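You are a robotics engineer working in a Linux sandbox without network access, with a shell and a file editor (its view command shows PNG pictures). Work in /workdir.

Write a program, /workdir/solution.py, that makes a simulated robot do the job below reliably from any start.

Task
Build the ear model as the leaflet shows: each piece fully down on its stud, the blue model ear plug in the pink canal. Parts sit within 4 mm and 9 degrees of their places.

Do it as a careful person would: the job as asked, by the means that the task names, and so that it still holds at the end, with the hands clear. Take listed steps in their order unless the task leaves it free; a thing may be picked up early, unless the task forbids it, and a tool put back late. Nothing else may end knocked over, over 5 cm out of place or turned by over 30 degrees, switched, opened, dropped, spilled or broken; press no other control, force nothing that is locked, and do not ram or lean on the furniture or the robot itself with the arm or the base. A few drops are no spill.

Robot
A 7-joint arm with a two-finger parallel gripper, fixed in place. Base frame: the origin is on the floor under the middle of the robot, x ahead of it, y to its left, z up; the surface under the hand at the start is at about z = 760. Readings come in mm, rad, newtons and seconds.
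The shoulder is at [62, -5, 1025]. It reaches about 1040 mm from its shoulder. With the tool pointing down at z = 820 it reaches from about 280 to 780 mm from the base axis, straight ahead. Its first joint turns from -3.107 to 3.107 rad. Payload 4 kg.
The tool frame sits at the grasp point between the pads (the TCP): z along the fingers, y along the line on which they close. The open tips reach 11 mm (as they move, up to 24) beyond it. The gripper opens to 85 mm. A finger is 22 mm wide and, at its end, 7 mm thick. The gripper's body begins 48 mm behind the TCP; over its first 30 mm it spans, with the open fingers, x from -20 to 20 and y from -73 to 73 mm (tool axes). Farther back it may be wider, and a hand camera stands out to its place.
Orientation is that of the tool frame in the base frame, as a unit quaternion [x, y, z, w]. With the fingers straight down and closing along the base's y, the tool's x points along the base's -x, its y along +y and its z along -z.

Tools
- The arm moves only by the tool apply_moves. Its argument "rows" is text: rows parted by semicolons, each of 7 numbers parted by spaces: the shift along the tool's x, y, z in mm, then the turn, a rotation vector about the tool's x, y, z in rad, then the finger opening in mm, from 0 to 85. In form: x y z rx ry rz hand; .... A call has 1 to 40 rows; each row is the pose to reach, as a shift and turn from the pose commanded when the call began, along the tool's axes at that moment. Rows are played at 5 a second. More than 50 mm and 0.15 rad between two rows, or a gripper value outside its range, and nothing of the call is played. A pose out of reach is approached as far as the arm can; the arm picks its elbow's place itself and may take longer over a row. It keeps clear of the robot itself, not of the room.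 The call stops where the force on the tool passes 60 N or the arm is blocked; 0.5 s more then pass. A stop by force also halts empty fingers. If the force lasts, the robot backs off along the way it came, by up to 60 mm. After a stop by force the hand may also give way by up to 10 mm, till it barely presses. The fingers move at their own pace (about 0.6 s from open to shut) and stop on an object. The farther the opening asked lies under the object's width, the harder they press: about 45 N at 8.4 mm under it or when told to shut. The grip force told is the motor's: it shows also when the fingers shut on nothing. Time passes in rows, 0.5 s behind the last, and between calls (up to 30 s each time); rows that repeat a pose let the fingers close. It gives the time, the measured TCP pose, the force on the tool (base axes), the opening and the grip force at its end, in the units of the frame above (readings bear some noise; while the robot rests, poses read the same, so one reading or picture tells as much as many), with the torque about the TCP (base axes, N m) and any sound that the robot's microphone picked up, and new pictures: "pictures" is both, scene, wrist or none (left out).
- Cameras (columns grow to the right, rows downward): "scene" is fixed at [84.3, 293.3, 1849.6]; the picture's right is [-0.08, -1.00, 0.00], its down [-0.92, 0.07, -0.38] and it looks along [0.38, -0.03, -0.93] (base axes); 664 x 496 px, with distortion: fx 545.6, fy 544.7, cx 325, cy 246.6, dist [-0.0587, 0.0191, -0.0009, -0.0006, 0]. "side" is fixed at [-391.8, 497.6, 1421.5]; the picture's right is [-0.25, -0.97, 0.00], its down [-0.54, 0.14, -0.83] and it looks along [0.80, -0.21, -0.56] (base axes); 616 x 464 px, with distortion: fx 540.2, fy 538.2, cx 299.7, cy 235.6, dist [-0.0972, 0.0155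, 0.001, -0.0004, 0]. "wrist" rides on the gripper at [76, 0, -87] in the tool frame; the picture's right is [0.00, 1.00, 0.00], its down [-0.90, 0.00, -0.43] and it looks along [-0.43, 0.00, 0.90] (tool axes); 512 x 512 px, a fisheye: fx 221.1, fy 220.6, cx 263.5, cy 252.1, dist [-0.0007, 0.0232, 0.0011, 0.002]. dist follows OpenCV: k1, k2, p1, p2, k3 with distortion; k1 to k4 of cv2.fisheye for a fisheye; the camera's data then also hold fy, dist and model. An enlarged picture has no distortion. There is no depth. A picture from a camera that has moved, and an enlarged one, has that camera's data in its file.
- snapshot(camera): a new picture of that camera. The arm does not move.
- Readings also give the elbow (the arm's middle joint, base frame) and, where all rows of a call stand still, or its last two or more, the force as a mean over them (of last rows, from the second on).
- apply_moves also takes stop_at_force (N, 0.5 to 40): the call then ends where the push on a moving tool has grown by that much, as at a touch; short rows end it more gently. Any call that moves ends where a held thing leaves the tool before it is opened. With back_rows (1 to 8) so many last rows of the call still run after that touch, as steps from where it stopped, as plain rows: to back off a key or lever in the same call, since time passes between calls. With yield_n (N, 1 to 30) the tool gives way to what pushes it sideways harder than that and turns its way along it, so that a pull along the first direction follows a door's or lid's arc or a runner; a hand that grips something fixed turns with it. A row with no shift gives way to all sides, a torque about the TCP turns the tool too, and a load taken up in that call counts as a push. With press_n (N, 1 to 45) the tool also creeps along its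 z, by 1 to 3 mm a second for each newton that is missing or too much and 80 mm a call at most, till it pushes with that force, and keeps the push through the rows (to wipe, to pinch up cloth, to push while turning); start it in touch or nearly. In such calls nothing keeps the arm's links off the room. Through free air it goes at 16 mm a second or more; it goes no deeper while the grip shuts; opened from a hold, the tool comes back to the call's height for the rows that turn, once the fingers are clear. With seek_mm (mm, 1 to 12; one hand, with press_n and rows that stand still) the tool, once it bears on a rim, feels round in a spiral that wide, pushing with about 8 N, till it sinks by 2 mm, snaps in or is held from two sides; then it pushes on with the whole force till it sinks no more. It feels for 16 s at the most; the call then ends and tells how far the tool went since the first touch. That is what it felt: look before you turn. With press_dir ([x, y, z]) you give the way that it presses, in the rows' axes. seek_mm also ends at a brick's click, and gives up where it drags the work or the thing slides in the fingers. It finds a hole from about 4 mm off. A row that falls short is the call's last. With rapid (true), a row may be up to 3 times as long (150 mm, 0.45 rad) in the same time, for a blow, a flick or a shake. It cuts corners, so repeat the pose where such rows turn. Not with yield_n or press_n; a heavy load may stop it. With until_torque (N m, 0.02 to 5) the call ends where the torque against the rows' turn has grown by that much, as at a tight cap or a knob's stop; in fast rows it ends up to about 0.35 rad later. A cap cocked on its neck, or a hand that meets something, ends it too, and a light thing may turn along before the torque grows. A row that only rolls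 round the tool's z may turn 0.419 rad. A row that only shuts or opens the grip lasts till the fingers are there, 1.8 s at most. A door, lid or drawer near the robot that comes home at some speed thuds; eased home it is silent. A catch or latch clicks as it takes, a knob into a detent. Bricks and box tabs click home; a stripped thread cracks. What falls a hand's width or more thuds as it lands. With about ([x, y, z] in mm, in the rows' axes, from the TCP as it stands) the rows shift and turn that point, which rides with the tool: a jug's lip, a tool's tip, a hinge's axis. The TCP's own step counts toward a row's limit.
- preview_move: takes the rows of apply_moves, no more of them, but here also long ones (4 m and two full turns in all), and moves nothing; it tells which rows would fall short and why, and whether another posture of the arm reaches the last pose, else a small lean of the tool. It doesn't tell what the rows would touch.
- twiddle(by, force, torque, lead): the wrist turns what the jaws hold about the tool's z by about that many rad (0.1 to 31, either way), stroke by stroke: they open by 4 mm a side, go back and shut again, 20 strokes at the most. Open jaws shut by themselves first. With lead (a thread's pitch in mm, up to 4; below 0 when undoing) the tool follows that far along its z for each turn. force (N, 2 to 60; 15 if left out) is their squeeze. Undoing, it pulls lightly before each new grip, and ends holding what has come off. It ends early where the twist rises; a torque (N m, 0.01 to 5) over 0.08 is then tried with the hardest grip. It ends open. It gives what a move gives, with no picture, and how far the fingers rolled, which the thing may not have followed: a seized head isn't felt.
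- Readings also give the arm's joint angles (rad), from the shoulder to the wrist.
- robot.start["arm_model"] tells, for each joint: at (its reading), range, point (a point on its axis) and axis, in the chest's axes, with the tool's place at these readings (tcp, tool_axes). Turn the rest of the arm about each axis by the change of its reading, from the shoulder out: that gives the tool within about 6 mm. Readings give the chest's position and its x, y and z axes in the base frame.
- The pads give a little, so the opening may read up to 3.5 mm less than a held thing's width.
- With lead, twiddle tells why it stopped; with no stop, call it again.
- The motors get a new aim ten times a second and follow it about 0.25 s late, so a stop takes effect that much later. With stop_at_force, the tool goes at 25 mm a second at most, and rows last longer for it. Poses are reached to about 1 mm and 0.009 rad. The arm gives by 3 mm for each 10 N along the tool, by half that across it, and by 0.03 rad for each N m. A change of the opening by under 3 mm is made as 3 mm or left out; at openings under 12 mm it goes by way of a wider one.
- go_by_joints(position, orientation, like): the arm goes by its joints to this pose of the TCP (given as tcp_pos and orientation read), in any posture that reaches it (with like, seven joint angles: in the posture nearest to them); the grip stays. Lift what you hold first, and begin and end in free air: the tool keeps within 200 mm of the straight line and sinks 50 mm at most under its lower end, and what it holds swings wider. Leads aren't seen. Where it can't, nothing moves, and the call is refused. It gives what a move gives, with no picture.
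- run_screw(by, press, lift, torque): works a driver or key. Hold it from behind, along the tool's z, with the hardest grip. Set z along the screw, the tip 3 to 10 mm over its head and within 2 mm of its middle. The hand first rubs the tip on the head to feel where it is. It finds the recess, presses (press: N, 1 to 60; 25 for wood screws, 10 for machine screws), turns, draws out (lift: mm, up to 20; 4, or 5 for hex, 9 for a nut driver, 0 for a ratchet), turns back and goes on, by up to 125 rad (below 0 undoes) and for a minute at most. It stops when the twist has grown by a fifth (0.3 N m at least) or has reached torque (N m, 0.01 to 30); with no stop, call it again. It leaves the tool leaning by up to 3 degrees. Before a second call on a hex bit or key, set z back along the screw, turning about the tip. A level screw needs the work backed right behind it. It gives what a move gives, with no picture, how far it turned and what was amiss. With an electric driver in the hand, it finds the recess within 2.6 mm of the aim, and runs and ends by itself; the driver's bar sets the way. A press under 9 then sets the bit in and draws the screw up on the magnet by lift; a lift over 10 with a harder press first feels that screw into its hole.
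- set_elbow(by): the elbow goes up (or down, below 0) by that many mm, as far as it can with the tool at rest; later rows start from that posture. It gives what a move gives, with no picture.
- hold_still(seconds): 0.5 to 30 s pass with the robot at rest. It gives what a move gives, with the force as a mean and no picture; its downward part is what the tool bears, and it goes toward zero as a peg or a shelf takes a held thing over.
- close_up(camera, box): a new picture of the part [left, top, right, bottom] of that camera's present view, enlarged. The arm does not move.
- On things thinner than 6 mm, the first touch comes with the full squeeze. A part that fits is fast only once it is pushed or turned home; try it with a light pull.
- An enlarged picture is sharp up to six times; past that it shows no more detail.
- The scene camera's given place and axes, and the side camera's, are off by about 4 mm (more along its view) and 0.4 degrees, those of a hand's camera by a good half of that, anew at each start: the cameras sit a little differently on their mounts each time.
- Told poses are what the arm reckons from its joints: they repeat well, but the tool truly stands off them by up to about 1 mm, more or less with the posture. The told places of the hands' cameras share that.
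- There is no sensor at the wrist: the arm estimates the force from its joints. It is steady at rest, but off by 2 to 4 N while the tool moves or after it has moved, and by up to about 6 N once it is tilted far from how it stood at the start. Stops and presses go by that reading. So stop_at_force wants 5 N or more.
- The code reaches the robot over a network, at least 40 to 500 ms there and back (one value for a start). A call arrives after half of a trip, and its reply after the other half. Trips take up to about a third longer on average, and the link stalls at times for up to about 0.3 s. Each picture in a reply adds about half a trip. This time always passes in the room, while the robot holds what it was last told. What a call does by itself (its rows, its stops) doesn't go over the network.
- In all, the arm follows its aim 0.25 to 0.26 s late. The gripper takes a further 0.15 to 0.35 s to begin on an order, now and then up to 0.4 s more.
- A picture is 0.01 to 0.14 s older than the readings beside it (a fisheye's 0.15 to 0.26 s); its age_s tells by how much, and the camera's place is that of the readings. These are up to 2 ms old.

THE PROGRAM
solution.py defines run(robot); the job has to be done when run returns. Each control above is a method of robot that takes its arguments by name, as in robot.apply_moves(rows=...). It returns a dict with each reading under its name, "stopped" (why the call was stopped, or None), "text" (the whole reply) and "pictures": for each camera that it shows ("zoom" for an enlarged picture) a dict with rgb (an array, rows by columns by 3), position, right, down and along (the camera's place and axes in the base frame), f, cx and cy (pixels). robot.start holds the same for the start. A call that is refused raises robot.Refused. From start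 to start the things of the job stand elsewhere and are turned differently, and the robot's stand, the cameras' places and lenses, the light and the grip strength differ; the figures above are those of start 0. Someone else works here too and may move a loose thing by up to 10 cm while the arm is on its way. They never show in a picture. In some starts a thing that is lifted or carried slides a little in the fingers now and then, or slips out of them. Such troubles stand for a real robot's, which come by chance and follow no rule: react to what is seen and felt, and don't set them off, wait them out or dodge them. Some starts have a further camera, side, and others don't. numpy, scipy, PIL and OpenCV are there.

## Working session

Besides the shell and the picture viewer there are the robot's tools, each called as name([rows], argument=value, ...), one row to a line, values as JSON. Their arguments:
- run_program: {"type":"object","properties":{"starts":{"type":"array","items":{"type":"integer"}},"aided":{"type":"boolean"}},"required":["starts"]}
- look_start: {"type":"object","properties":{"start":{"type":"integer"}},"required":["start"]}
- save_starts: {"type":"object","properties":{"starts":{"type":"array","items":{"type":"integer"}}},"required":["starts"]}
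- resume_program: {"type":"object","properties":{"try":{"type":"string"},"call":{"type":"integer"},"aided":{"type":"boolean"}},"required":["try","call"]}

Start 0 reads:
clock: 0.0
tcp_pos: [500.2, -99.0, 1027.7]
orientation: [0.0, 1.0, 0.0, 0.0]
force: [0.0, 0.0, 0.0]
torque: [0.0, 0.0, 0.0]
finger_gap: 85.1
gripper_force: 0.1
joint angles: [0.337, 0.433, 0.85, 1.496, -0.326, 1.361, -2.606]
elbow: [232.9, 53.1, 1404.9]
chest position: [0.1, 0.1, 1024.7]
chest axes: [[1.0, 0.0004, 0.0], [-0.0004, 1.0, 0.0], [0.0, 0.0, 1.0]]
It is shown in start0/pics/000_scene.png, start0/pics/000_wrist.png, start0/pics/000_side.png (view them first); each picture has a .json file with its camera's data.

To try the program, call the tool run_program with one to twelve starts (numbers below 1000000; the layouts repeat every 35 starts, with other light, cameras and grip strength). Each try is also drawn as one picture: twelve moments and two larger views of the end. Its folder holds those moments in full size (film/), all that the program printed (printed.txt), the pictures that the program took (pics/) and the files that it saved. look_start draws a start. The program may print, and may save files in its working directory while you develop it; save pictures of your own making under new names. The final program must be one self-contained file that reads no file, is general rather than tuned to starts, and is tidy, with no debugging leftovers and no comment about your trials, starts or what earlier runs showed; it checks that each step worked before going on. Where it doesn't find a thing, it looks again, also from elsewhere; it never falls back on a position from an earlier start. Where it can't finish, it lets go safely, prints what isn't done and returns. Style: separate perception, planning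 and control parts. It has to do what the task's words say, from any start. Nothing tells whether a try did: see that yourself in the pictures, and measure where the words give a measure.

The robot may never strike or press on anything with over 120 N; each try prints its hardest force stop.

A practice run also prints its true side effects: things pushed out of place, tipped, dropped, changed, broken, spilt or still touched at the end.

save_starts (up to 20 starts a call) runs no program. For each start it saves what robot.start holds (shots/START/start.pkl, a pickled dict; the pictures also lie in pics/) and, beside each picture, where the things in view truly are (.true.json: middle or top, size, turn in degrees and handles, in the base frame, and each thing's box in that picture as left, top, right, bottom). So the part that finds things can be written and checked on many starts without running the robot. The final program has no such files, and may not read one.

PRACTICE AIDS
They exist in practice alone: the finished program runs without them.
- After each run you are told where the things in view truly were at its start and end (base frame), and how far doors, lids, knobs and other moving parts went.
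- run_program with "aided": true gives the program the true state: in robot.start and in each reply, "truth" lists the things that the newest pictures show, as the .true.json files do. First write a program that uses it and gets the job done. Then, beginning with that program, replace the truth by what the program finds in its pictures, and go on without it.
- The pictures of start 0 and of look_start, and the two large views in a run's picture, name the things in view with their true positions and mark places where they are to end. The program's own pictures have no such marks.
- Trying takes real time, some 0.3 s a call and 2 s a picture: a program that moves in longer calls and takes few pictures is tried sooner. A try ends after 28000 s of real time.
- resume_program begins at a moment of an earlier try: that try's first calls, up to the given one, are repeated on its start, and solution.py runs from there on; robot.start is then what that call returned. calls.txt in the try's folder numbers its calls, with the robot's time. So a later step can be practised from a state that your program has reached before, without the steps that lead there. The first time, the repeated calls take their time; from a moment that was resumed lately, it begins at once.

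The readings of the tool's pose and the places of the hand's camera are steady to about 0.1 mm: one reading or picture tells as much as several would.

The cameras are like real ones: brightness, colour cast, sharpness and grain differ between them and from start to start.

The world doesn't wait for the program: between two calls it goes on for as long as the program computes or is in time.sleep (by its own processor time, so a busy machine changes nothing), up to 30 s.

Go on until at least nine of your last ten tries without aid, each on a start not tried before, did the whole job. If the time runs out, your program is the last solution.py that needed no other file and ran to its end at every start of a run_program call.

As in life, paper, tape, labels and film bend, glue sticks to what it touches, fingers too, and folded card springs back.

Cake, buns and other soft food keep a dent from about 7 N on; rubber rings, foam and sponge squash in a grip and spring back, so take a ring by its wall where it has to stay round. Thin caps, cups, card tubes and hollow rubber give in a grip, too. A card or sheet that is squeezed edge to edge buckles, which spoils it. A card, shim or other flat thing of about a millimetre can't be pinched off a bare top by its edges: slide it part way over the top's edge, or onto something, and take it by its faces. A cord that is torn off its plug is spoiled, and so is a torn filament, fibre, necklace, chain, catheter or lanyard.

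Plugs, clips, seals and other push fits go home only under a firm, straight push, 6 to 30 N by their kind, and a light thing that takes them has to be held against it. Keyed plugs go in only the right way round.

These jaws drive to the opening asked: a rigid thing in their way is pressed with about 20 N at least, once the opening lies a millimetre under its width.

```bash
cd /workdir; ls -laR . | head -50; for f in start0/pics/*.json; do echo $f; cat $f; echo; done; nproc; free -g; python3 --version
```

```text
.:
total 16
drwxr-xr-x  4 agent agent 4096 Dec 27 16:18 .
drwxr-xr-x 22 root  root  4096 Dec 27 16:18 ..
drwxr-xr-x  2 agent agent 4096 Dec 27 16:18 pics
drwxr-xr-x  3 agent agent 4096 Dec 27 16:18 start0

./pics:
total 8
drwxr-xr-x 2 agent agent 4096 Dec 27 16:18 .
drwxr-xr-x 4 agent agent 4096 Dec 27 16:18 ..

./start0:
total 12
drwxr-xr-x 3 agent agent 4096 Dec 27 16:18 .
drwxr-xr-x 4 agent agent 4096 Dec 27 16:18 ..
drwxr-xr-x 2 agent agent 4096 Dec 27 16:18 pics

./start0/pics:
total 1292
drwxr-xr-x 2 agent agent   4096 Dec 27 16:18 .
drwxr-xr-x 3 agent agent   4096 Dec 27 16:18 ..
-rw-r--r-- 1 agent agent    275 Jan  1  1970 000_scene.json
-rw-r--r-- 1 agent agent 485063 Jan  1  1970 000_scene.png
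-rw-r--r-- 1 agent agent    274 Jan  1  1970 000_side.json
-rw-r--r-- 1 agent agent 416538 Jan  1  1970 000_side.png
-rw-r--r-- 1 agent agent    267 Jan  1  1970 000_wrist.json
-rw-r--r-- 1 agent agent 393673 Jan  1  1970 000_wrist.png
start0/pics/000_scene.json
{"position": [84.3, 293.3, 1849.6], "right": [-0.0787, -0.9969, 0.0], "down": [-0.9224, 0.0728, -0.3792], "along": [0.3781, -0.0299, -0.9253], "f": 545.6, "cx": 325.0, "cy": 246.6, "fy": 544.7, "dist": [-0.0587, 0.0191, -0.0009, -0.0006, 0], "model": "radial", "age_s": 0.04}
start0/pics/000_side.json
{"position": [-391.8, 497.6, 1421.5], "right": [-0.2521, -0.9677, 0.0], "down": [-0.5372, 0.14, -0.8318], "along": [0.8049, -0.2097, -0.5551], "f": 540.2, "cx": 299.7, "cy": 235.6, "fy": 538.2, "dist": [-0.0972, 0.0155, 0.001, -0.0004, 0], "model": "radial", "age_s": 0.049}
start0/pics/000_wrist.json
{"position": [425.1, -98.2, 1115.5], "right": [-0.001, 1.0, 0.0009], "down": [0.9035, 0.0005, 0.4286], "along": [0.4286, 0.0013, -0.9035], "f": 221.1, "cx": 263.5, "cy": 252.1, "fy": 220.6, "dist": [-0.0007, 0.0232, 0.0011, 0.002], "model": "fisheye", "age_s": 0.246}
2
               total        used        free      shared  buff/cache   available
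Mem:               3           0           3           0           0           3
Swap:              0           0           0
Python 3.13.15
```

View /workdir/start0/pics/000_scene.png

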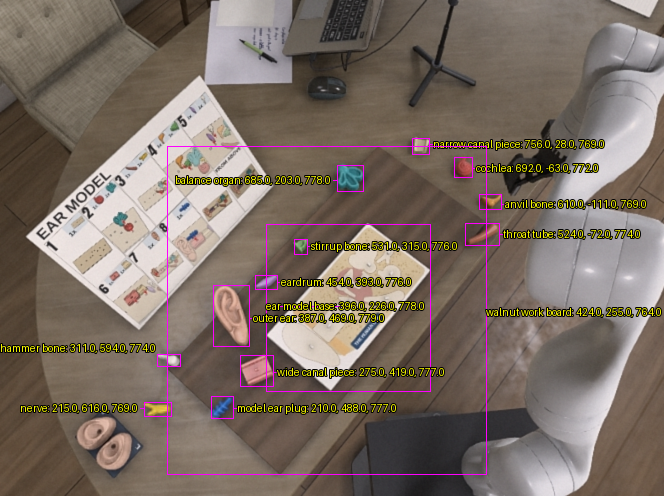

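View /workdir/start0/pics/000_wrist.png

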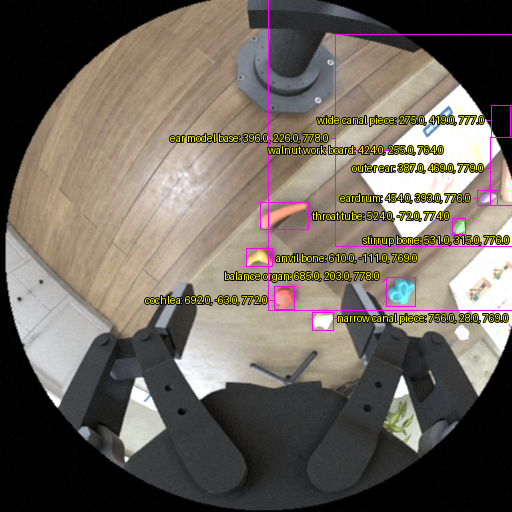

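View /workdir/start0/pics/000_side.png

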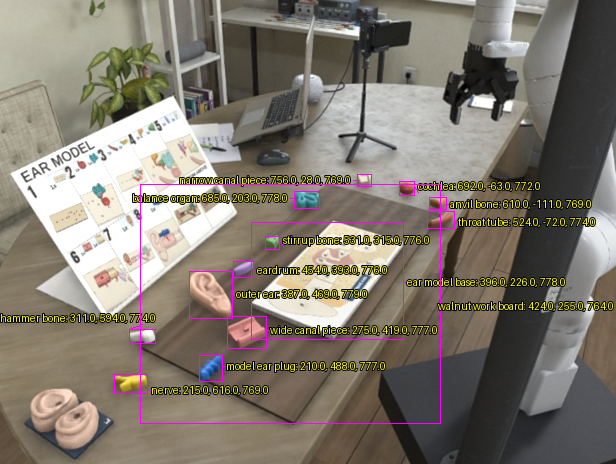

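save_starts(starts=[0,1,2,3,4,5,6,7,8,9,10,11,12,13,14,15,16,17,18,19])

```text
shots/0: start.pkl, pics/000_scene.true.json, pics/000_wrist.true.json, pics/000_side.true.json
shots/1: start.pkl, pics/000_scene.true.json, pics/000_wrist.true.json, pics/000_side.true.json
shots/2: start.pkl, pics/000_scene.true.json, pics/000_wrist.true.json, pics/000_side.true.json
shots/3: start.pkl, pics/000_scene.true.json, pics/000_wrist.true.json, pics/000_side.true.json
shots/4: start.pkl, pics/000_scene.true.json, pics/000_wrist.true.json, pics/000_side.true.json
shots/5: start.pkl, pics/000_scene.true.json, pics/000_wrist.true.json, pics/000_side.true.json
shots/6: start.pkl, pics/000_scene.true.json, pics/000_wrist.true.json, pics/000_side.true.json
shots/7: start.pkl, pics/000_scene.true.json, pics/000_wrist.true.json, pics/000_side.true.json
shots/8: start.pkl, pics/000_scene.true.json, pics/000_wrist.true.json, pics/000_side.true.json
shots/9: start.pkl, pics/000_scene.true.json, pics/000_wrist.true.json, pics/000_side.true.json
shots/10: start.pkl, pics/000_scene.true.json, pics/000_wrist.true.json, pics/000_side.true.json
shots/11: start.pkl, pics/000_scene.true.json, pics/000_wrist.true.json, pics/000_side.true.json
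shots/12: start.pkl, pics/000_scene.true.json, pics/000_wrist.true.json, pics/000_side.true.json
shots/13: start.pkl, pics/000_scene.true.json, pics/000_wrist.true.json, pics/000_side.true.json
shots/14: start.pkl, pics/000_scene.true.json, pics/000_wrist.true.json, pics/000_side.true.json
shots/15: start.pkl, pics/000_scene.true.json, pics/000_wrist.true.json, pics/000_side.true.json
shots/16: start.pkl, pics/000_scene.true.json, pics/000_wrist.true.json, pics/000_side.true.json
shots/17: start.pkl, pics/000_scene.true.json, pics/000_wrist.true.json, pics/000_side.true.json
shots/18: start.pkl, pics/000_scene.true.json, pics/000_wrist.true.json, pics/000_side.true.json
shots/19: start.pkl, pics/000_scene.true.json, pics/000_wrist.true.json, pics/000_side.true.json
```

```bash
cd /workdir; ls shots/0 shots/0/pics; cat shots/0/pics/000_scene.true.json; echo; python3 -c "
import pickle
d=pickle.load(open('shots/0/start.pkl','rb'))
for k,v in d.items():
    if k=='pictures':
        for c,p in v.items(): print(c,{a:(b if a!='rgb' else b.shape) for a,b in p.items()})
    else: print(k,v)
"; pip list 2>/dev/null
```

```text
shots/0:
pics
start.pkl

shots/0/pics:
000_scene.json
000_scene.png
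000_scene.true.json
000_side.json
000_side.png
000_side.true.json
000_wrist.json
000_wrist.png
000_wrist.true.json
{"time_s": 0.0, "things": [{"name": "ear model base", "centre": [396.0, 226.0, 778.0], "size": [320.0, 166.0, 20.0], "yaw": -45.0, "tilt": 0, "foot_top_z": [768.0, 788.0], "box": [266, 224, 430, 391]}, {"name": "outer ear", "centre": [387.0, 469.0, 779.0], "size": [53.0, 129.0, 23.0], "yaw": -76.0, "tilt": 0, "foot_top_z": [768.0, 791.0], "box": [213, 285, 249, 346]}, {"name": "wide canal piece", "centre": [275.0, 419.0, 777.0], "size": [52.0, 42.0, 18.0], "yaw": -70.0, "tilt": 0, "foot_top_z": [768.0, 786.0], "box": [240, 355, 273, 386]}, {"name": "narrow canal piece", "centre": [756.0, 28.0, 769.0], "size": [35.0, 35.0, 18.0], "yaw": 162.0, "tilt": 0, "foot_top_z": [760.0, 778.0], "box": [412, 138, 429, 154]}, {"name": "eardrum", "centre": [454.0, 393.0, 776.0], "size": [20.0, 45.0, 17.0], "yaw": -174.0, "tilt": 0, "foot_top_z": [768.0, 785.0], "box": [255, 275, 277, 289]}, {"name": "hammer bone", "centre": [311.0, 594.0, 774.0], "size": [18.0, 46.0, 18.0], "yaw": 154.0, "tilt": 16, "foot_top_z": [759.0, 790.0], "box": [157, 354, 180, 366]}, {"name": "anvil bone", "centre": [610.0, -111.0, 769.0], "size": [30.0, 42.0, 18.0], "yaw": 33.0, "tilt": 0, "foot_top_z": [760.0, 778.0], "box": [479, 194, 501, 209]}, {"name": "stirrup bone", "centre": [531.0, 315.0, 776.0], "size": [27.0, 27.0, 16.0], "yaw": 126.0, "tilt": 0, "foot_top_z": [768.0, 784.0], "box": [294, 239, 307, 254]}, {"name": "balance organ", "centre": [685.0, 203.0, 778.0], "size": [60.0, 65.0, 20.0], "yaw": 141.0, "tilt": 0, "foot_top_z": [768.0, 788.0], "box": [337, 165, 363, 191]}, {"name": "cochlea", "centre": [692.0, -63.0, 772.0], "size": [38.0, 43.0, 25.0], "yaw": -135.0, "tilt": 0, "foot_top_z":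 [760.0, 785.0], "box": [454, 157, 472, 177]}, {"name": "nerve", "centre": [215.0, 616.0, 769.0], "size": [51.0, 24.0, 17.0], "yaw": -102.0, "tilt": 0, "foot_top_z": [760.0, 777.0], "box": [144, 402, 171, 416]}, {"name": "throat tube", "centre": [524.0, -72.0, 774.0], "size": [65.0, 61.0, 18.0], "yaw": -23.0, "tilt": 16, "foot_top_z": [755.0, 794.0], "box": [465, 223, 499, 245]}, {"name": "model ear plug", "centre": [210.0, 488.0, 777.0], "size": [48.0, 22.0, 19.0], "yaw": 132.0, "tilt": 0, "foot_top_z": [768.0, 787.0], "box": [211, 396, 233, 418]}, {"name": "walnut work board", "centre": [424.0, 255.0, 764.0], "size": [670.0, 300.0, 8.0], "yaw": -45.0, "tilt": 0, "foot_top_z": [760.0, 768.0], "box": [167, 146, 486, 474]}]}
stopped None
text clock: 0.0
tcp_pos: [500.2, -99.0, 1027.7]
orientation: [0.0, 1.0, 0.0, 0.0]
force: [0.0, 0.0, 0.0]
torque: [0.0, 0.0, 0.0]
finger_gap: 85.1
gripper_force: 0.1
joint angles: [0.337, 0.433, 0.85, 1.496, -0.326, 1.361, -2.606]
elbow: [232.9, 53.1, 1404.9]
chest position: [0.1, 0.1, 1024.7]
chest axes: [[1.0, 0.0004, 0.0], [-0.0004, 1.0, 0.0], [0.0, 0.0, 1.0]]
clock 0.0
tcp_pos [500.2, -99.0, 1027.7]
orientation [0.0, 1.0, 0.0, 0.0]
force [0.0, 0.0, 0.0]
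torque [0.0, 0.0, 0.0]
finger_gap 85.1
gripper_force 0.1
joint angles [0.337, 0.433, 0.85, 1.496, -0.326, 1.361, -2.606]
elbow [232.9, 53.1, 1404.9]
chest position [0.1, 0.1, 1024.7]
chest axes [[1.0, 0.0004, 0.0], [-0.0004, 1.0, 0.0], [0.0, 0.0, 1.0]]
scene {'position': array([  84.3,  293.3, 1849.6]), 'right': array([-0.0787, -0.9969,  0.    ]), 'down': array([-0.9224,  0.0728, -0.3792]), 'along': array([ 0.3781, -0.0299, -0.9253]), 'f': 545.6, 'cx': 325.0, 'cy': 246.6, 'fy': 544.7, 'dist': array([-0.0587,  0.0191, -0.0009, -0.0006,  0.    ]), 'model': 'radial', 'age_s': 0.04, 'rgb': (496, 664, 3)}
wrist {'position': array([ 425.1,  -98.2, 1115.5]), 'right': array([-1.e-03,  1.e+00,  9.e-04]), 'down': array([9.035e-01, 5.000e-04, 4.286e-01]), 'along': array([ 0.4286,  0.0013, -0.9035]), 'f': 221.1, 'cx': 263.5, 'cy': 252.1, 'fy': 220.6, 'dist': array([-0.0007,  0.0232,  0.0011,  0.002 ]), 'model': 'fisheye', 'age_s': 0.246, 'rgb': (512, 512, 3)}
side {'position': array([-391.8,  497.6, 1421.5]), 'right': array([-0.2521, -0.9677,  0.    ]), 'down': array([-0.5372,  0.14  , -0.8318]), 'along': array([ 0.8049, -0.2097, -0.5551]), 'f': 540.2, 'cx': 299.7, 'cy': 235.6, 'fy': 538.2, 'dist': array([-0.0972,  0.0155,  0.001 , -0.0004,  0.    ]), 'model': 'radial', 'age_s': 0.049, 'rgb': (464, 616, 3)}
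arm_model {'at': [0.33667, 0.43249, 0.8505, 1.49645, -0.32707, 1.36066, -2.60508], 'range': [[-3.05433, 3.05433], [-2.19911, 2.19911], [-3.05433, 3.05433], [0.03491, 2.53073], [-3.05433, 3.05433], [-2.04204, 2.04204], [-3.05433, 3.05433]], 'point': [[60.0, 0.0, -128.4], [61.8, -5.1, 0.0], [147.1, 18.0, 191.0], [233.1, 52.6, 380.0], [411.0, -46.2, 334.6], [500.1, -99.1, 312.5], [500.2, -99.1, 145.1]], 'axis': [[0.0, 0.0, 1.0], [-0.3303, 0.9439, 0.0], [-0.3956, -0.1384, -0.9079], [0.4263, 0.8479, -0.3151], [-0.8406, 0.5, 0.2083], [0.5111, 0.8595, -0.0008], [0.0002, 0.0009, 1.0]], 'slides': [False, False, False, False, False, False, False], 'tcp': [500.1, -99.2, 3.0], 'tool_axes': [[-1.0, -0.0002, 0.0002], [-0.0002, 1.0, -0.0009], [-0.0002, -0.0009, -1.0]]}
```

```bash
cd /workdir; mkdir -p tmp; python3 -c "
import cv2,numpy as np
for k in range(3):
    ims=[cv2.resize(cv2.imread(f'shots/{i}/pics/000_scene.png'),(664,496)) for i in range(k*6,k*6+6)]
    cv2.imwrite(f'tmp/m{k}.png',np.vstack([np.hstack(ims[:3]),np.hstack(ims[3:])]))
"
```

```text
(no output)
```

View /workdir/tmp/m0.png

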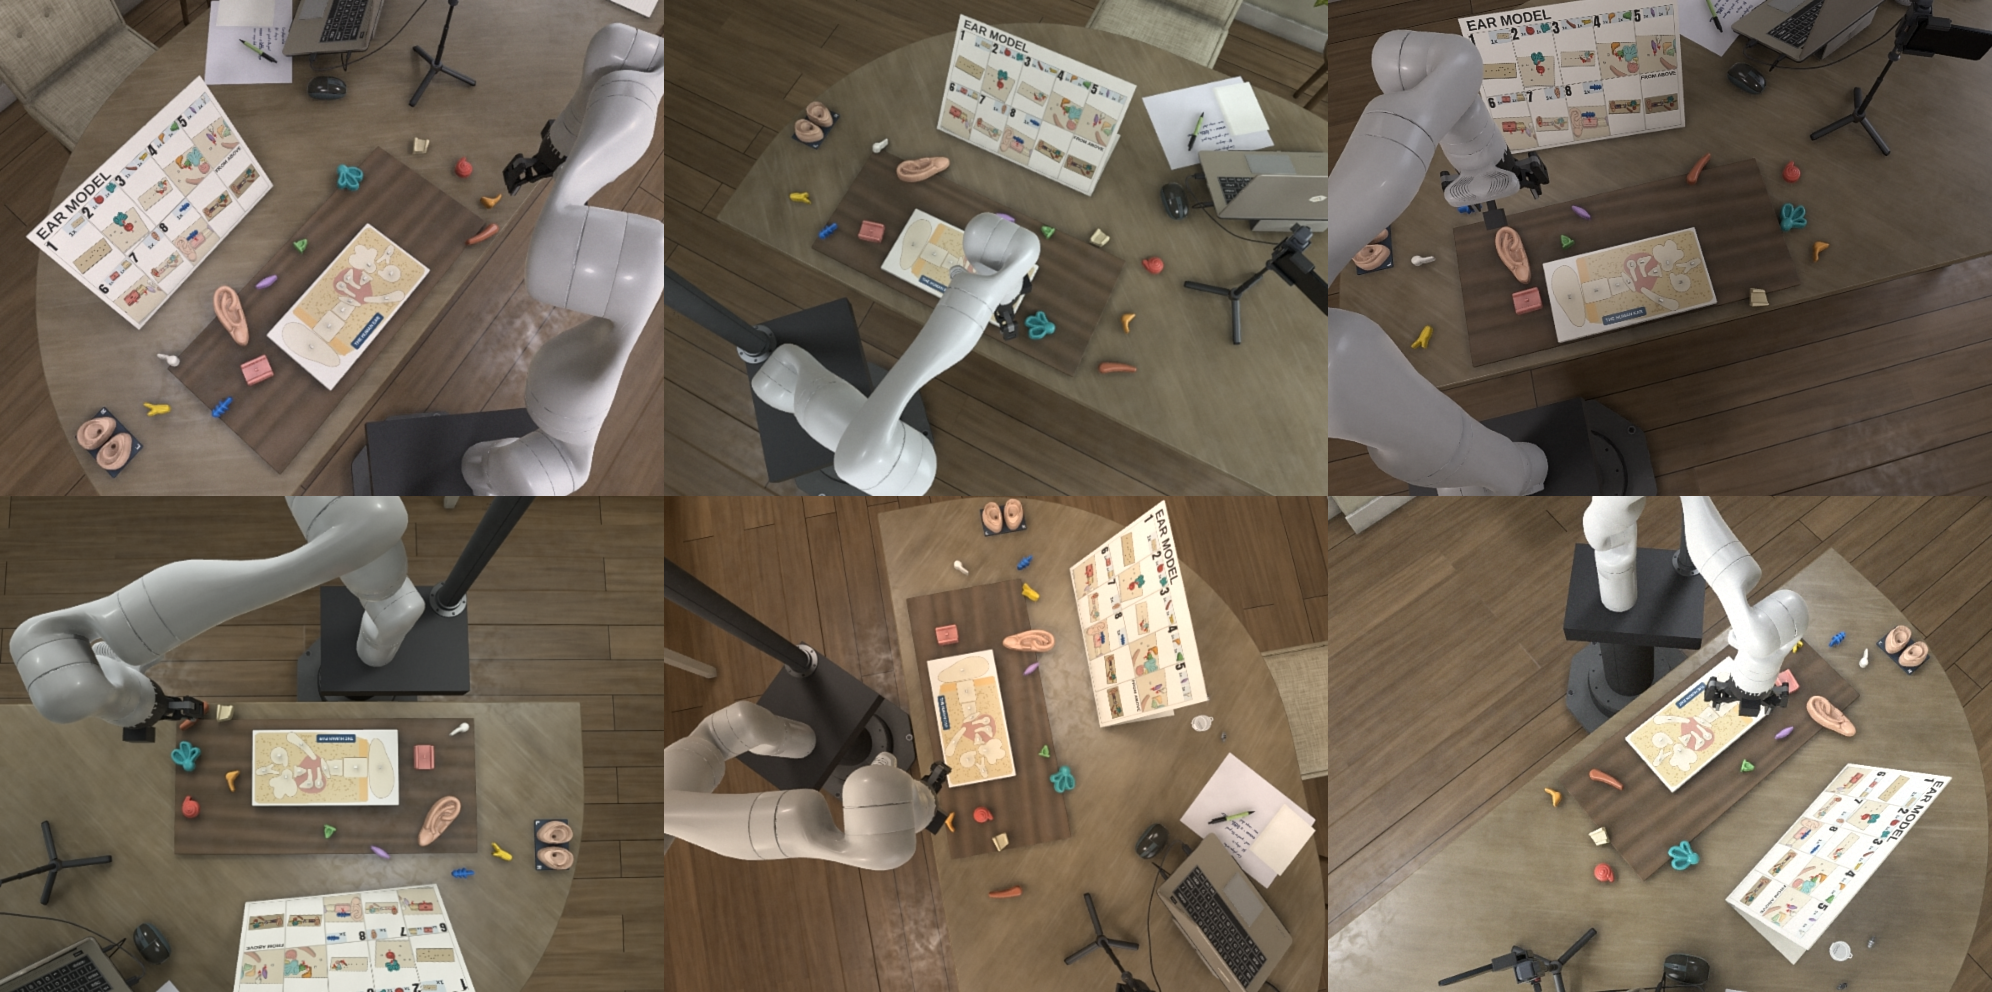

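View /workdir/tmp/m1.png

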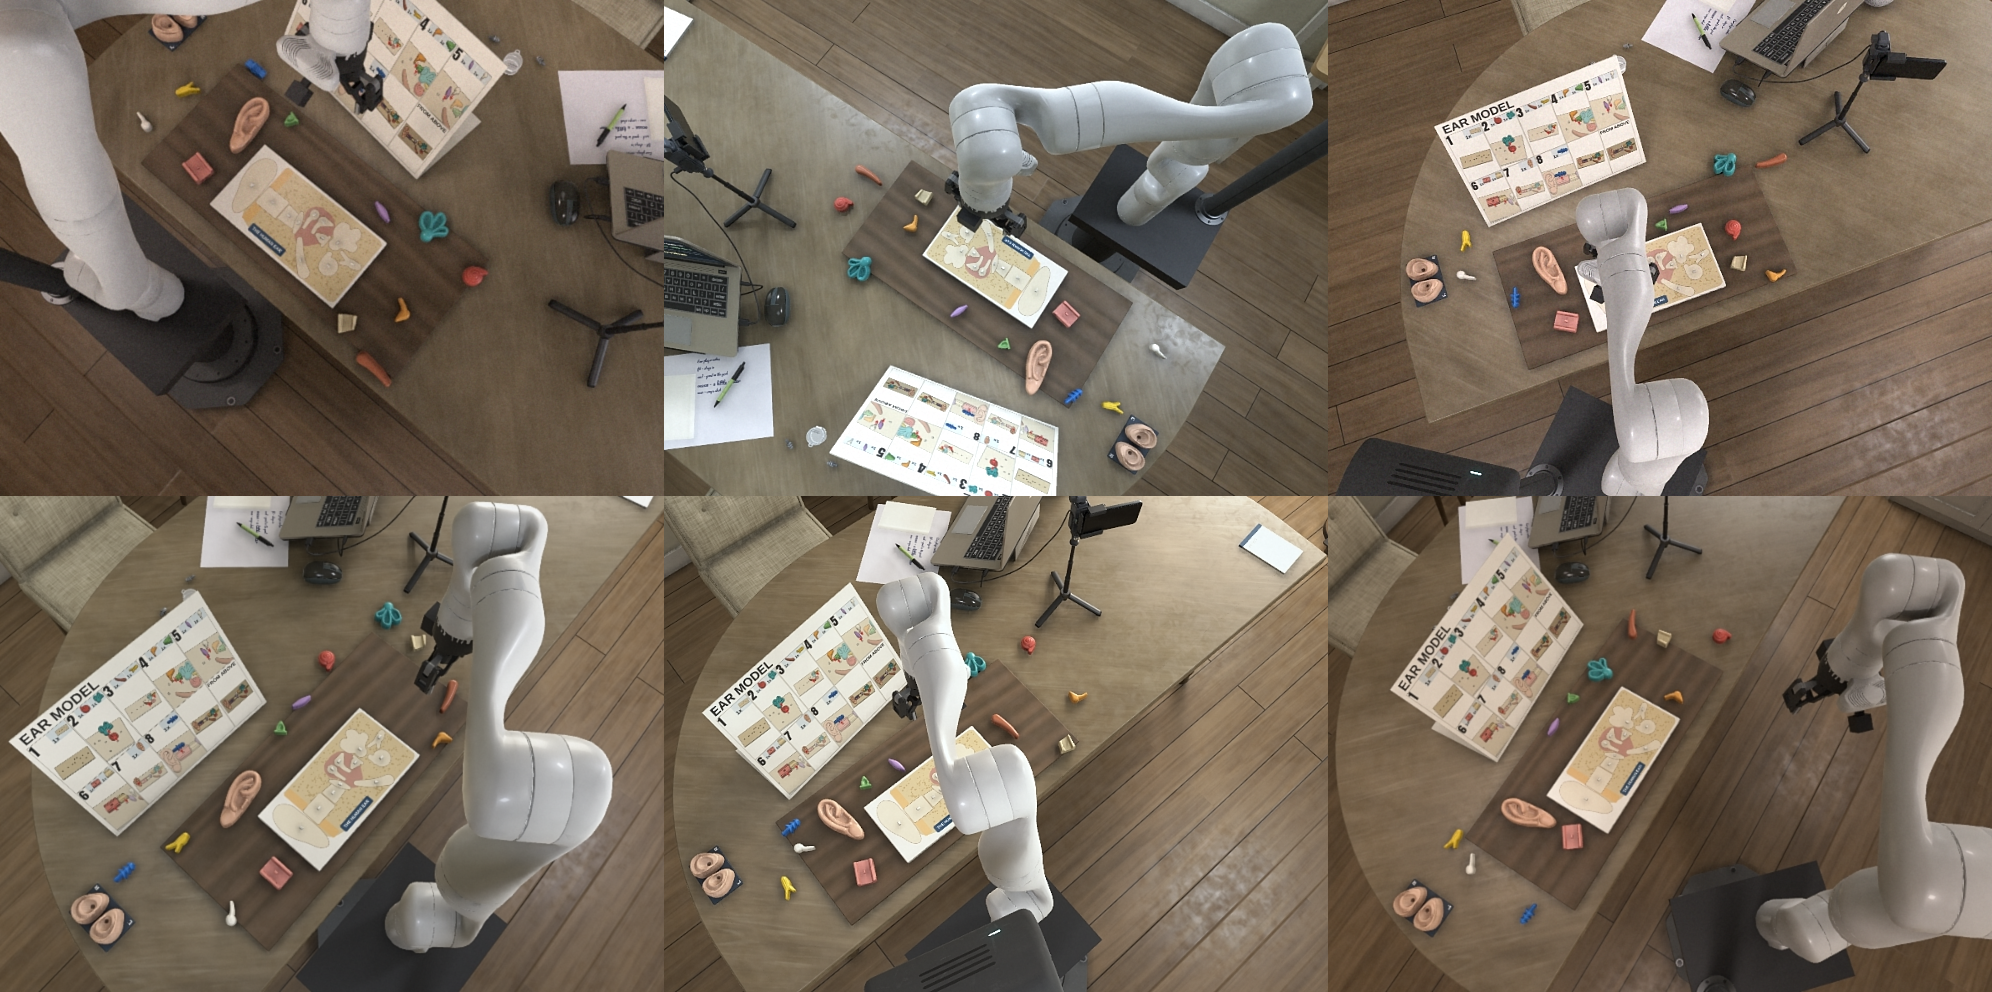

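save_starts(starts=[20,21,22,23,24,25,26,27,28,29,30,31,32,33,34])

```text
shots/20: start.pkl, pics/000_scene.true.json, pics/000_wrist.true.json, pics/000_side.true.json
shots/21: start.pkl, pics/000_scene.true.json, pics/000_wrist.true.json, pics/000_side.true.json
shots/22: start.pkl, pics/000_scene.true.json, pics/000_wrist.true.json, pics/000_side.true.json
shots/23: start.pkl, pics/000_scene.true.json, pics/000_wrist.true.json, pics/000_side.true.json
shots/24: start.pkl, pics/000_scene.true.json, pics/000_wrist.true.json, pics/000_side.true.json
shots/25: start.pkl, pics/000_scene.true.json, pics/000_wrist.true.json, pics/000_side.true.json
shots/26: start.pkl, pics/000_scene.true.json, pics/000_wrist.true.json, pics/000_side.true.json
shots/27: start.pkl, pics/000_scene.true.json, pics/000_wrist.true.json, pics/000_side.true.json
shots/28: start.pkl, pics/000_scene.true.json, pics/000_wrist.true.json, pics/000_side.true.json
shots/29: start.pkl, pics/000_scene.true.json, pics/000_wrist.true.json, pics/000_side.true.json
shots/30: start.pkl, pics/000_scene.true.json, pics/000_wrist.true.json, pics/000_side.true.json
shots/31: start.pkl, pics/000_scene.true.json, pics/000_wrist.true.json, pics/000_side.true.json
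shots/32: start.pkl, pics/000_scene.true.json, pics/000_wrist.true.json, pics/000_side.true.json
shots/33: start.pkl, pics/000_scene.true.json, pics/000_wrist.true.json, pics/000_side.true.json
shots/34: start.pkl, pics/000_scene.true.json, pics/000_wrist.true.json, pics/000_side.true.json
```

```bash
cd /workdir; cat > tmp/lay.py <<'E'
import json,pickle,numpy as np,glob
for s in range(35):
    T={}
    for f in glob.glob(f'shots/{s}/pics/*.true.json'):
        for t in json.load(open(f))['things']: T[t['name']]=t
    d=pickle.load(open(f'shots/{s}/start.pkl','rb'))
    b=T.get('ear model base'); w=T.get('walnut work board')
    print(s,len(T),list(d['pictures']),'tcp',d['tcp_pos'],d['orientation'],'sh',d['chest position'],'base',b['centre'],b['yaw'],'board',w['centre'],w['yaw'])
    print('     tilt',[(n,t['tilt']) for n,t in T.items() if t['tilt']], 'r',[int(np.hypot(*t['centre'][:2])) for n,t in T.items()])
E
python3 tmp/lay.py; python3 -c "
import cv2,scipy,numpy,PIL;print(cv2.__version__,scipy.__version__,numpy.__version__)"; python3 -c "import matplotlib" ; python3 -c "import torch"; which gcc g++
```

```text
0 14 ['scene', 'wrist', 'side'] tcp [500.2, -99.0, 1027.7] [0.0, 1.0, 0.0, 0.0] sh [0.1, 0.1, 1024.7] base [396.0, 226.0, 778.0] -45.0 board [424.0, 255.0, 764.0] -45.0
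     tilt [('hammer bone', 16), ('throat tube', 16)] r [455, 608, 501, 756, 600, 670, 620, 617, 714, 694, 652, 528, 531, 494]
1 14 ['scene', 'wrist', 'side'] tcp [459.8, 11.1, 1023.1] [0.001, 1.0, 0.0, 0.0] sh [0.1, -0.0, 1024.7] base [431.0, 191.0, 778.0] -45.0 board [460.0, 219.0, 764.0] -45.0
     tilt [('hammer bone', 17)] r [471, 624, 429, 778, 632, 655, 752, 686, 559, 862, 501, 699, 409, 509]
2 15 ['scene', 'wrist', 'side'] tcp [445.8, -111.8, 1073.4] [-0.003, 1.0, -0.001, 0.001] sh [-0.0, 0.1, 1024.6] base [354.0, -272.0, 778.0] -89.0 board [417.0, -274.0, 764.0] -89.0
     tilt [('narrow canal piece', 21)] r [446, 469, 373, 580, 569, 524, 746, 503, 761, 849, 371, 742, 602, 498, 841]
3 16 ['scene', 'wrist', 'side'] tcp [264.0, -376.6, 1087.3] [0.001, 1.0, 0.0, 0.001] sh [-0.0, -0.0, 1024.8] base [340.0, -120.0, 778.0] -90.0 board [380.0, -120.0, 764.0] -90.0
     tilt [('narrow canal piece', 16), ('throat tube', 12), ('mobile phone', 90)] r [360, 473, 332, 407, 526, 313, 489, 495, 528, 596, 595, 468, 602, 398, 907, 873]
4 14 ['scene', 'wrist', 'side'] tcp [447.5, 106.1, 1116.1] [-0.001, 1.0, 0.0, 0.0] sh [-0.0, 0.0, 1024.8] base [396.0, 297.0, 778.0] -45.0 board [424.0, 325.0, 764.0] -45.0
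     tilt [('balance organ', 15), ('nerve', 29)] r [495, 675, 491, 637, 660, 622, 508, 680, 732, 567, 728, 710, 761, 534]
5 15 ['scene', 'wrist', 'side'] tcp [462.3, 286.1, 1055.9] [-0.001, 1.0, 0.0, 0.0] sh [-0.1, 0.0, 1024.8] base [396.0, 226.0, 778.0] -45.0 board [424.0, 255.0, 764.0] -45.0
     tilt [('narrow canal piece', 20), ('balance organ', 11)] r [455, 635, 503, 681, 581, 641, 604, 598, 733, 757, 473, 551, 564, 494, 855]
6 15 ['scene', 'wrist', 'side'] tcp [490.5, -88.6, 1066.1] [0.001, 1.0, 0.0, 0.0] sh [-0.0, -0.0, 1024.7] base [340.0, -120.0, 778.0] -90.0 board [380.0, -120.0, 764.0] -90.0
     tilt [('throat tube', 32), ('model ear plug', 93)] r [360, 444, 318, 407, 522, 407, 508, 498, 606, 660, 486, 466, 571, 693, 398]
7 14 ['scene', 'wrist', 'side'] tcp [383.2, -254.1, 1117.4] [-0.001, 1.0, -0.001, 0.0] sh [0.0, 0.1, 1024.8] base [390.0, -220.0, 778.0] -90.0 board [430.0, -220.0, 764.0] -90.0
     tilt [('balance organ', 13)] r [447, 541, 397, 579, 581, 415, 617, 550, 764, 789, 552, 727, 561, 483]
8 15 ['scene', 'wrist', 'side'] tcp [401.4, 181.8, 1037.1] [0.0, 1.0, 0.0, 0.0] sh [0.0, -0.0, 1024.8] base [467.0, 156.0, 778.0] -45.0 board [495.0, 184.0, 764.0] -45.0
     tilt [('balance organ', 10)] r [492, 533, 405, 588, 669, 621, 611, 622, 817, 658, 696, 867, 509, 528, 811]
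9 14 ['scene', 'wrist', 'side'] tcp [290.2, -307.6, 1079.3] [0.0, 1.0, 0.0, -0.001] sh [-0.1, -0.0, 1024.8] base [340.0, -120.0, 778.0] -90.0 board [380.0, -120.0, 764.0] -90.0
     tilt [] r [360, 482, 332, 658, 567, 391, 412, 537, 737, 647, 535, 524, 620, 398]
10 15 ['scene', 'wrist', 'side'] tcp [444.4, -116.8, 1097.9] [0.0, 1.0, 0.0, -0.001] sh [0.1, 0.0, 1024.6] base [390.0, -70.0, 778.0] -90.0 board [430.0, -70.0, 764.0] -90.0
     tilt [('balance organ', 8)] r [396, 505, 392, 472, 510, 542, 613, 525, 696, 745, 542, 511, 595, 435, 735]
4.12.0 1.16.1 2.3.5Traceback (most recent call last):
  File "/workdir/tmp/lay.py", line 8, in <module>
    print(s,len(T),list(d['pictures']),'tcp',d['tcp_pos'],d['orientation'],'sh',d['chest position'],'base',b['centre'],b['yaw'],'board',w['centre'],w['yaw'])
                                                                                                                                        ~^^^^^^^^^^
TypeError: 'NoneType' object is not subscriptable
Traceback (most recent call last):
  File "<string>", line 1, in <module>
    import matplotlib
ModuleNotFoundError: No module named 'matplotlib'
Traceback (most recent call last):
  File "<string>", line 1, in <module>
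    import torch
ModuleNotFoundError: No module named 'torch'
which: no gcc in (/usr/local/sbin:/usr/local/bin:/usr/sbin:/usr/bin:/sbin:/bin)
which: no g++ in (/usr/local/sbin:/usr/local/bin:/usr/sbin:/usr/bin:/sbin:/bin)
```

```bash
cd /workdir; cat > tmp/lay.py <<'E'
import json,pickle,numpy as np,glob
names=set()
for s in range(35):
    T={}
    for f in glob.glob(f'shots/{s}/pics/*.true.json'):
        for t in json.load(open(f))['things']: T[t['name']]=t
    names|=set(T)
    d=pickle.load(open(f'shots/{s}/start.pkl','rb'))
    b=T.get('ear model base')
    P=[t for n,t in T.items() if max(t['size'])<140 and t['centre'][2]<800]
    print(s,len(P),'tcp',d['tcp_pos'],'base',b['centre'],b['yaw'],'rmax',max(int(np.hypot(*t['centre'][:2])) for t in P),'rmin',min(int(np.hypot(*t['centre'][:2])) for t in P),[(n[:8],t['tilt']) for n,t in T.items() if t['tilt']], 'f',d['pictures']['wrist']['f'],d['pictures']['wrist']['model'],d['pictures']['wrist']['rgb'].shape[:2],d['pictures']['scene']['rgb'].shape[:2], np.round(d['pictures']['wrist']['position']-d['tcp_pos']))
print(names)
E
python3 tmp/lay.py
cat > solution.py <<'E'
import numpy as np
def run(robot):
    print(robot.start.get('truth'))
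    r=robot.close_up(camera='side',box=[0,90,250,330]); print(r['text']); print({k:v for k,v in r['pictures']['zoom'].items() if k!='rgb'}, r['pictures']['zoom']['rgb'].shape)
    for b in ([20,130,130,240],[70,110,180,220],[130,90,240,200],[50,200,160,310],[110,170,220,280],[160,140,270,250]):
        robot.close_up(camera='side',box=b)
    robot.close_up(camera='scene',box=[260,220,436,396])
    robot.close_up(camera='scene',box=[20,70,280,330])
    r=robot.close_up(camera='wrist',box=[240,180,400,340]); print(r['text']); print({k:v for k,v in r['pictures']['zoom'].items() if k!='rgb'}, r['pictures']['zoom']['rgb'].shape)
E
```

```text
0 12 tcp [500.2, -99.0, 1027.7] base [396.0, 226.0, 778.0] -45.0 rmax 756 rmin 501 [('hammer b', 16), ('throat t', 16)] f 221.1 fisheye (512, 512) (496, 664) [-75.   1.  88.]
1 12 tcp [459.8, 11.1, 1023.1] base [431.0, 191.0, 778.0] -45.0 rmax 862 rmin 409 [('hammer b', 17)] f 221.1 fisheye (512, 512) (496, 664) [-77.  -1.  88.]
2 12 tcp [445.8, -111.8, 1073.4] base [354.0, -272.0, 778.0] -89.0 rmax 849 rmin 371 [('narrow c', 21)] f 221.1 fisheye (512, 512) (496, 664) [-76.   0.  88.]
3 12 tcp [264.0, -376.6, 1087.3] base [340.0, -120.0, 778.0] -90.0 rmax 602 rmin 313 [('narrow c', 16), ('throat t', 12), ('mobile p', 90)] f 221.1 fisheye (512, 512) (496, 664) [-76.  -0.  87.]
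4 12 tcp [447.5, 106.1, 1116.1] base [396.0, 297.0, 778.0] -45.0 rmax 761 rmin 491 [('balance ', 15), ('nerve', 29)] f 221.1 fisheye (512, 512) (496, 664) [-76.  -1.  88.]
5 12 tcp [462.3, 286.1, 1055.9] base [396.0, 226.0, 778.0] -45.0 rmax 757 rmin 473 [('narrow c', 20), ('balance ', 11)] f 221.1 fisheye (512, 512) (496, 664) [-76.  -1.  88.]
6 12 tcp [490.5, -88.6, 1066.1] base [340.0, -120.0, 778.0] -90.0 rmax 660 rmin 318 [('throat t', 32), ('model ea', 93)] f 221.1 fisheye (512, 512) (496, 664) [-76.  -1.  88.]
7 12 tcp [383.2, -254.1, 1117.4] base [390.0, -220.0, 778.0] -90.0 rmax 789 rmin 397 [('balance ', 13)] f 221.1 fisheye (512, 512) (496, 664) [-77.  -1.  87.]
8 12 tcp [401.4, 181.8, 1037.1] base [467.0, 156.0, 778.0] -45.0 rmax 867 rmin 405 [('balance ', 10)] f 221.1 fisheye (512, 512) (496, 664) [-75.   0.  88.]
9 12 tcp [290.2, -307.6, 1079.3] base [340.0, -120.0, 778.0] -90.0 rmax 737 rmin 332 [] f 221.1 fisheye (512, 512) (496, 664) [-75.   0.  88.]
10 12 tcp [444.4, -116.8, 1097.9] base [390.0, -70.0, 778.0] -90.0 rmax 745 rmin 392 [('balance ', 8)] f 221.1 fisheye (512, 512) (496, 664) [-77.  -0.  88.]
11 12 tcp [412.3, -99.4, 1103.9] base [502.0, 262.0, 778.0] -45.0 rmax 853 rmin 522 [] f 221.1 fisheye (512, 512) (496, 664) [-76.   0.  88.]
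12 12 tcp [427.9, 169.8, 1055.4] base [502.0, 191.0, 778.0] -45.0 rmax 840 rmin 454 [('model ea', 18)] f 221.1 fisheye (512, 512) (496, 664) [-75.  -0.  88.]
13 12 tcp [323.1, 328.0, 1055.9] base [396.0, 226.0, 778.0] -45.0 rmax 747 rmin 417 [] f 221.1 fisheye (512, 512) (496, 664) [-75.  -1.  88.]
14 12 tcp [317.9, -332.3, 1091.5] base [390.0, -120.0, 778.0] -90.0 rmax 726 rmin 395 [] f 221.1 fisheye (512, 512) (496, 664) [-75.  -0.  88.]
15 12 tcp [448.6, 100.0, 1117.1] base [390.0, -70.0, 778.0] -90.0 rmax 713 rmin 384 [] f 221.1 fisheye (512, 512) (496, 664) [-76.   1.  88.]
16 12 tcp [454.0, -73.5, 1084.6] base [467.0, 226.0, 778.0] -45.0 rmax 833 rmin 478 [] f 221.1 fisheye (512, 512) (496, 664) [-76.   0.  88.]
17 12 tcp [511.2, -183.9, 1020.9] base [431.0, 191.0, 778.0] -45.0 rmax 763 rmin 420 [('cochlea', 18)] f 221.1 fisheye (512, 512) (496, 664) [-75.  -1.  88.]
18 12 tcp [375.8, -319.8, 1025.4] base [340.0, -220.0, 778.0] -90.0 rmax 751 rmin 281 [('balance ', 12), ('nerve', 12)] f 221.1 fisheye (512, 512) (496, 664) [-77.  -0.  88.]Traceback (most recent call last):
  File "/workdir/tmp/lay.py", line 10, in <module>
    P=[t for n,t in T.items() if max(t['size'])<140 and t['centre'][2]<800]
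                                     ~^^^^^^^^
KeyError: 'size'
```

run_program(starts=[0], aided=true)

```text
start 0: the program ran to its end; ended at 2 s after 10 calls; force stops 0; side effects: none; picture: runs/003_start0/film.png
truly, at the start (base frame, mm): ear model base middle [396.0, 226.0, 778.0], turned -45.0 degrees; outer ear middle [387.0, 469.0, 779.0], turned -76.0 degrees; wide canal piece middle [275.0, 419.0, 777.0], turned -70.0 degrees; narrow canal piece middle [756.0, 28.0, 769.0], turned 162.0 degrees; eardrum middle [454.0, 393.0, 776.0], turned -174.0 degrees; hammer bone middle [311.0, 594.0, 774.0], turned 154.0 degrees; anvil bone middle [610.0, -111.0, 769.0], turned 33.0 degrees; stirrup bone middle [531.0, 315.0, 776.0], turned 126.0 degrees; balance organ middle [685.0, 203.0, 778.0], turned 141.0 degrees; cochlea middle [692.0, -63.0, 772.0], turned -135.0 degrees; nerve middle [215.0, 616.0, 769.0], turned -102.0 degrees; throat tube middle [524.0, -72.0, 774.0], turned -23.0 degrees; model ear plug middle [210.0, 488.0, 777.0], turned 132.0 degrees; walnut work board middle [424.0, 255.0, 764.0], turned -45.0 degrees
truly, at the end (base frame, mm): ear model base middle [396.0, 226.0, 778.0], turned -45.0 degrees; outer ear middle [387.0, 469.0, 779.0], turned -76.0 degrees; wide canal piece middle [275.0, 419.0, 777.0], turned -70.0 degrees; narrow canal piece middle [756.0, 28.0, 769.0], turned 162.0 degrees; eardrum middle [454.0, 393.0, 776.0], turned -174.0 degrees; hammer bone middle [311.0, 594.0, 774.0], turned 154.0 degrees; anvil bone middle [610.0, -111.0, 769.0], turned 33.0 degrees; stirrup bone middle [531.0, 315.0, 776.0], turned 126.0 degrees; balance organ middle [685.0, 203.0, 778.0], turned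 141.0 degrees; cochlea middle [692.0, -63.0, 772.0], turned -135.0 degrees; nerve middle [215.0, 616.0, 769.0], turned -102.0 degrees; throat tube middle [524.0, -72.0, 774.0], turned -23.0 degrees; model ear plug middle [210.0, 488.0, 777.0], turned 132.0 degrees; walnut work board middle [424.0, 255.0, 764.0], turned -45.0 degrees
.0], 'yaw': -45.0, 'tilt': 0, 'foot_top_z': [768.0, 788.0]}, {'name': 'outer ear', 'centre': [387.0, 469.0, 779.0], 'size': [53.0, 129.0, 23.0], 'yaw': -76.0, 'tilt': 0, 'foot_top_z': [768.0, 791.0]}, {'name': 'wide canal piece', 'centre': [275.0, 419.0, 777.0], 'size': [52.0, 42.0, 18.0], 'yaw': -70.0, 'tilt': 0, 'foot_top_z': [768.0, 786.0]}, {'name': 'narrow canal piece', 'centre': [756.0, 28.0, 769.0], 'size': [35.0, 35.0, 18.0], 'yaw': 162.0, 'tilt': 0, 'foot_top_z': [760.0, 778.0]}, {'name': 'eardrum', 'centre': [454.0, 393.0, 776.0], 'size': [20.0, 45.0, 17.0], 'yaw': -174.0, 'tilt': 0, 'foot_top_z': [768.0, 785.0]}, {'name': 'hammer bone', 'centre': [311.0, 594.0, 774.0], 'size': [18.0, 46.0, 18.0], 'yaw': 154.0, 'tilt': 16, 'foot_top_z': [759.0, 790.0]}, {'name': 'anvil bone', 'centre': [610.0, -111.0, 769.0], 'size': [30.0, 42.0, 18.0], 'yaw': 33.0, 'tilt': 0, 'foot_top_z': [760.0, 778.0]}, {'name': 'stirrup bone', 'centre': [531.0, 315.0, 776.0], 'size': [27.0, 27.0, 16.0], 'yaw': 126.0, 'tilt': 0, 'foot_top_z': [768.0, 784.0]}, {'name': 'balance organ', 'centre': [685.0, 203.0, 778.0], 'size': [60.0, 65.0, 20.0], 'yaw': 141.0, 'tilt': 0, 'foot_top_z': [768.0, 788.0]}, {'name': 'cochlea', 'centre': [692.0, -63.0, 772.0], 'size': [38.0, 43.0, 25.0], 'yaw': -135.0, 'tilt': 0, 'foot_top_z': [760.0, 785.0]}, {'name': 'nerve', 'centre': [215.0, 616.0, 769.0], 'size': [51.0, 24.0, 17.0], 'yaw': -102.0, 'tilt': 0, 'foot_top_z': [760.0, 777.0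]}, {'name': 'throat tube', 'centre': [524.0, -72.0, 774.0], 'size': [65.0, 61.0, 18.0], 'yaw': -23.0, 'tilt': 16, 'foot_top_z': [755.0, 794.0]}, {'name': 'model ear plug', 'centre': [210.0, 488.0, 777.0], 'size': [48.0, 22.0, 19.0], 'yaw': 132.0, 'tilt': 0, 'foot_top_z': [768.0, 787.0]}, {'name': 'walnut work board', 'centre': [424.0, 255.0, 764.0], 'size': [670.0, 300.0, 8.0], 'yaw': -45.0, 'tilt': 0, 'foot_top_z': [760.0, 768.0]}]
1.85 times; it has an f, cx and cy of its own
{'position': array([-391.8,  497.6, 1421.5]), 'right': array([-0.2521, -0.9677,  0.    ]), 'down': array([-0.5372,  0.14  , -0.8318]), 'along': array([ 0.8049, -0.2097, -0.5551]), 'f': 999.2, 'cx': 623.9, 'cy': 281.2, 'age_s': 0.092} (462, 616, 3)
2.65 times; it has an f, cx and cy of its own
{'position': array([ 425.1,  -98.4, 1115.5]), 'right': array([-6.e-04,  1.e+00,  1.e-03]), 'down': array([9.035e-01, 1.000e-04, 4.286e-01]), 'along': array([ 0.4286,  0.0011, -0.9035]), 'f': 585.0, 'cx': 69.0, 'cy': 227.9, 'age_s': 0.255} (512, 512, 3)
```

```bash
cd /workdir; ls runs/* runs/003_start0/pics; cat runs/003_start0/calls.txt; python3 -c "
import cv2,numpy as np,glob
fs=sorted(glob.glob('runs/003_start0/pics/*zoom*.png'));print(fs)
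ims=[cv2.resize(cv2.imread(f),(616,462)) for f in fs[:9]]
cv2.imwrite('tmp/a.png',np.vstack([np.hstack(ims[:3]),np.hstack(ims[3:6]),np.hstack(ims[6:9])]))
"
```

```text
runs/003_start0:
calls.txt
film
film.png
pics
printed.txt
solution.py

runs/003_start0/pics:
000_scene.json
000_scene.png
000_side.json
000_side.png
000_wrist.json
000_wrist.png
001_zoom.json
001_zoom.png
002_zoom.json
002_zoom.png
003_zoom.json
003_zoom.png
004_zoom.json
004_zoom.png
005_zoom.json
005_zoom.png
006_zoom.json
006_zoom.png
007_zoom.json
007_zoom.png
008_zoom.json
008_zoom.png
009_zoom.json
009_zoom.png
010_zoom.json
010_zoom.png
1 0.1 s close_up
2 0.3 s close_up
3 0.5 s close_up
4 0.7 s close_up
5 1.0 s close_up
6 1.2 s close_up
7 1.4 s close_up
8 1.6 s close_up
9 1.9 s close_up
10 2.0 s close_up
['runs/003_start0/pics/001_zoom.png', 'runs/003_start0/pics/002_zoom.png', 'runs/003_start0/pics/003_zoom.png', 'runs/003_start0/pics/004_zoom.png', 'runs/003_start0/pics/005_zoom.png', 'runs/003_start0/pics/006_zoom.png', 'runs/003_start0/pics/007_zoom.png', 'runs/003_start0/pics/008_zoom.png', 'runs/003_start0/pics/009_zoom.png', 'runs/003_start0/pics/010_zoom.png']
```

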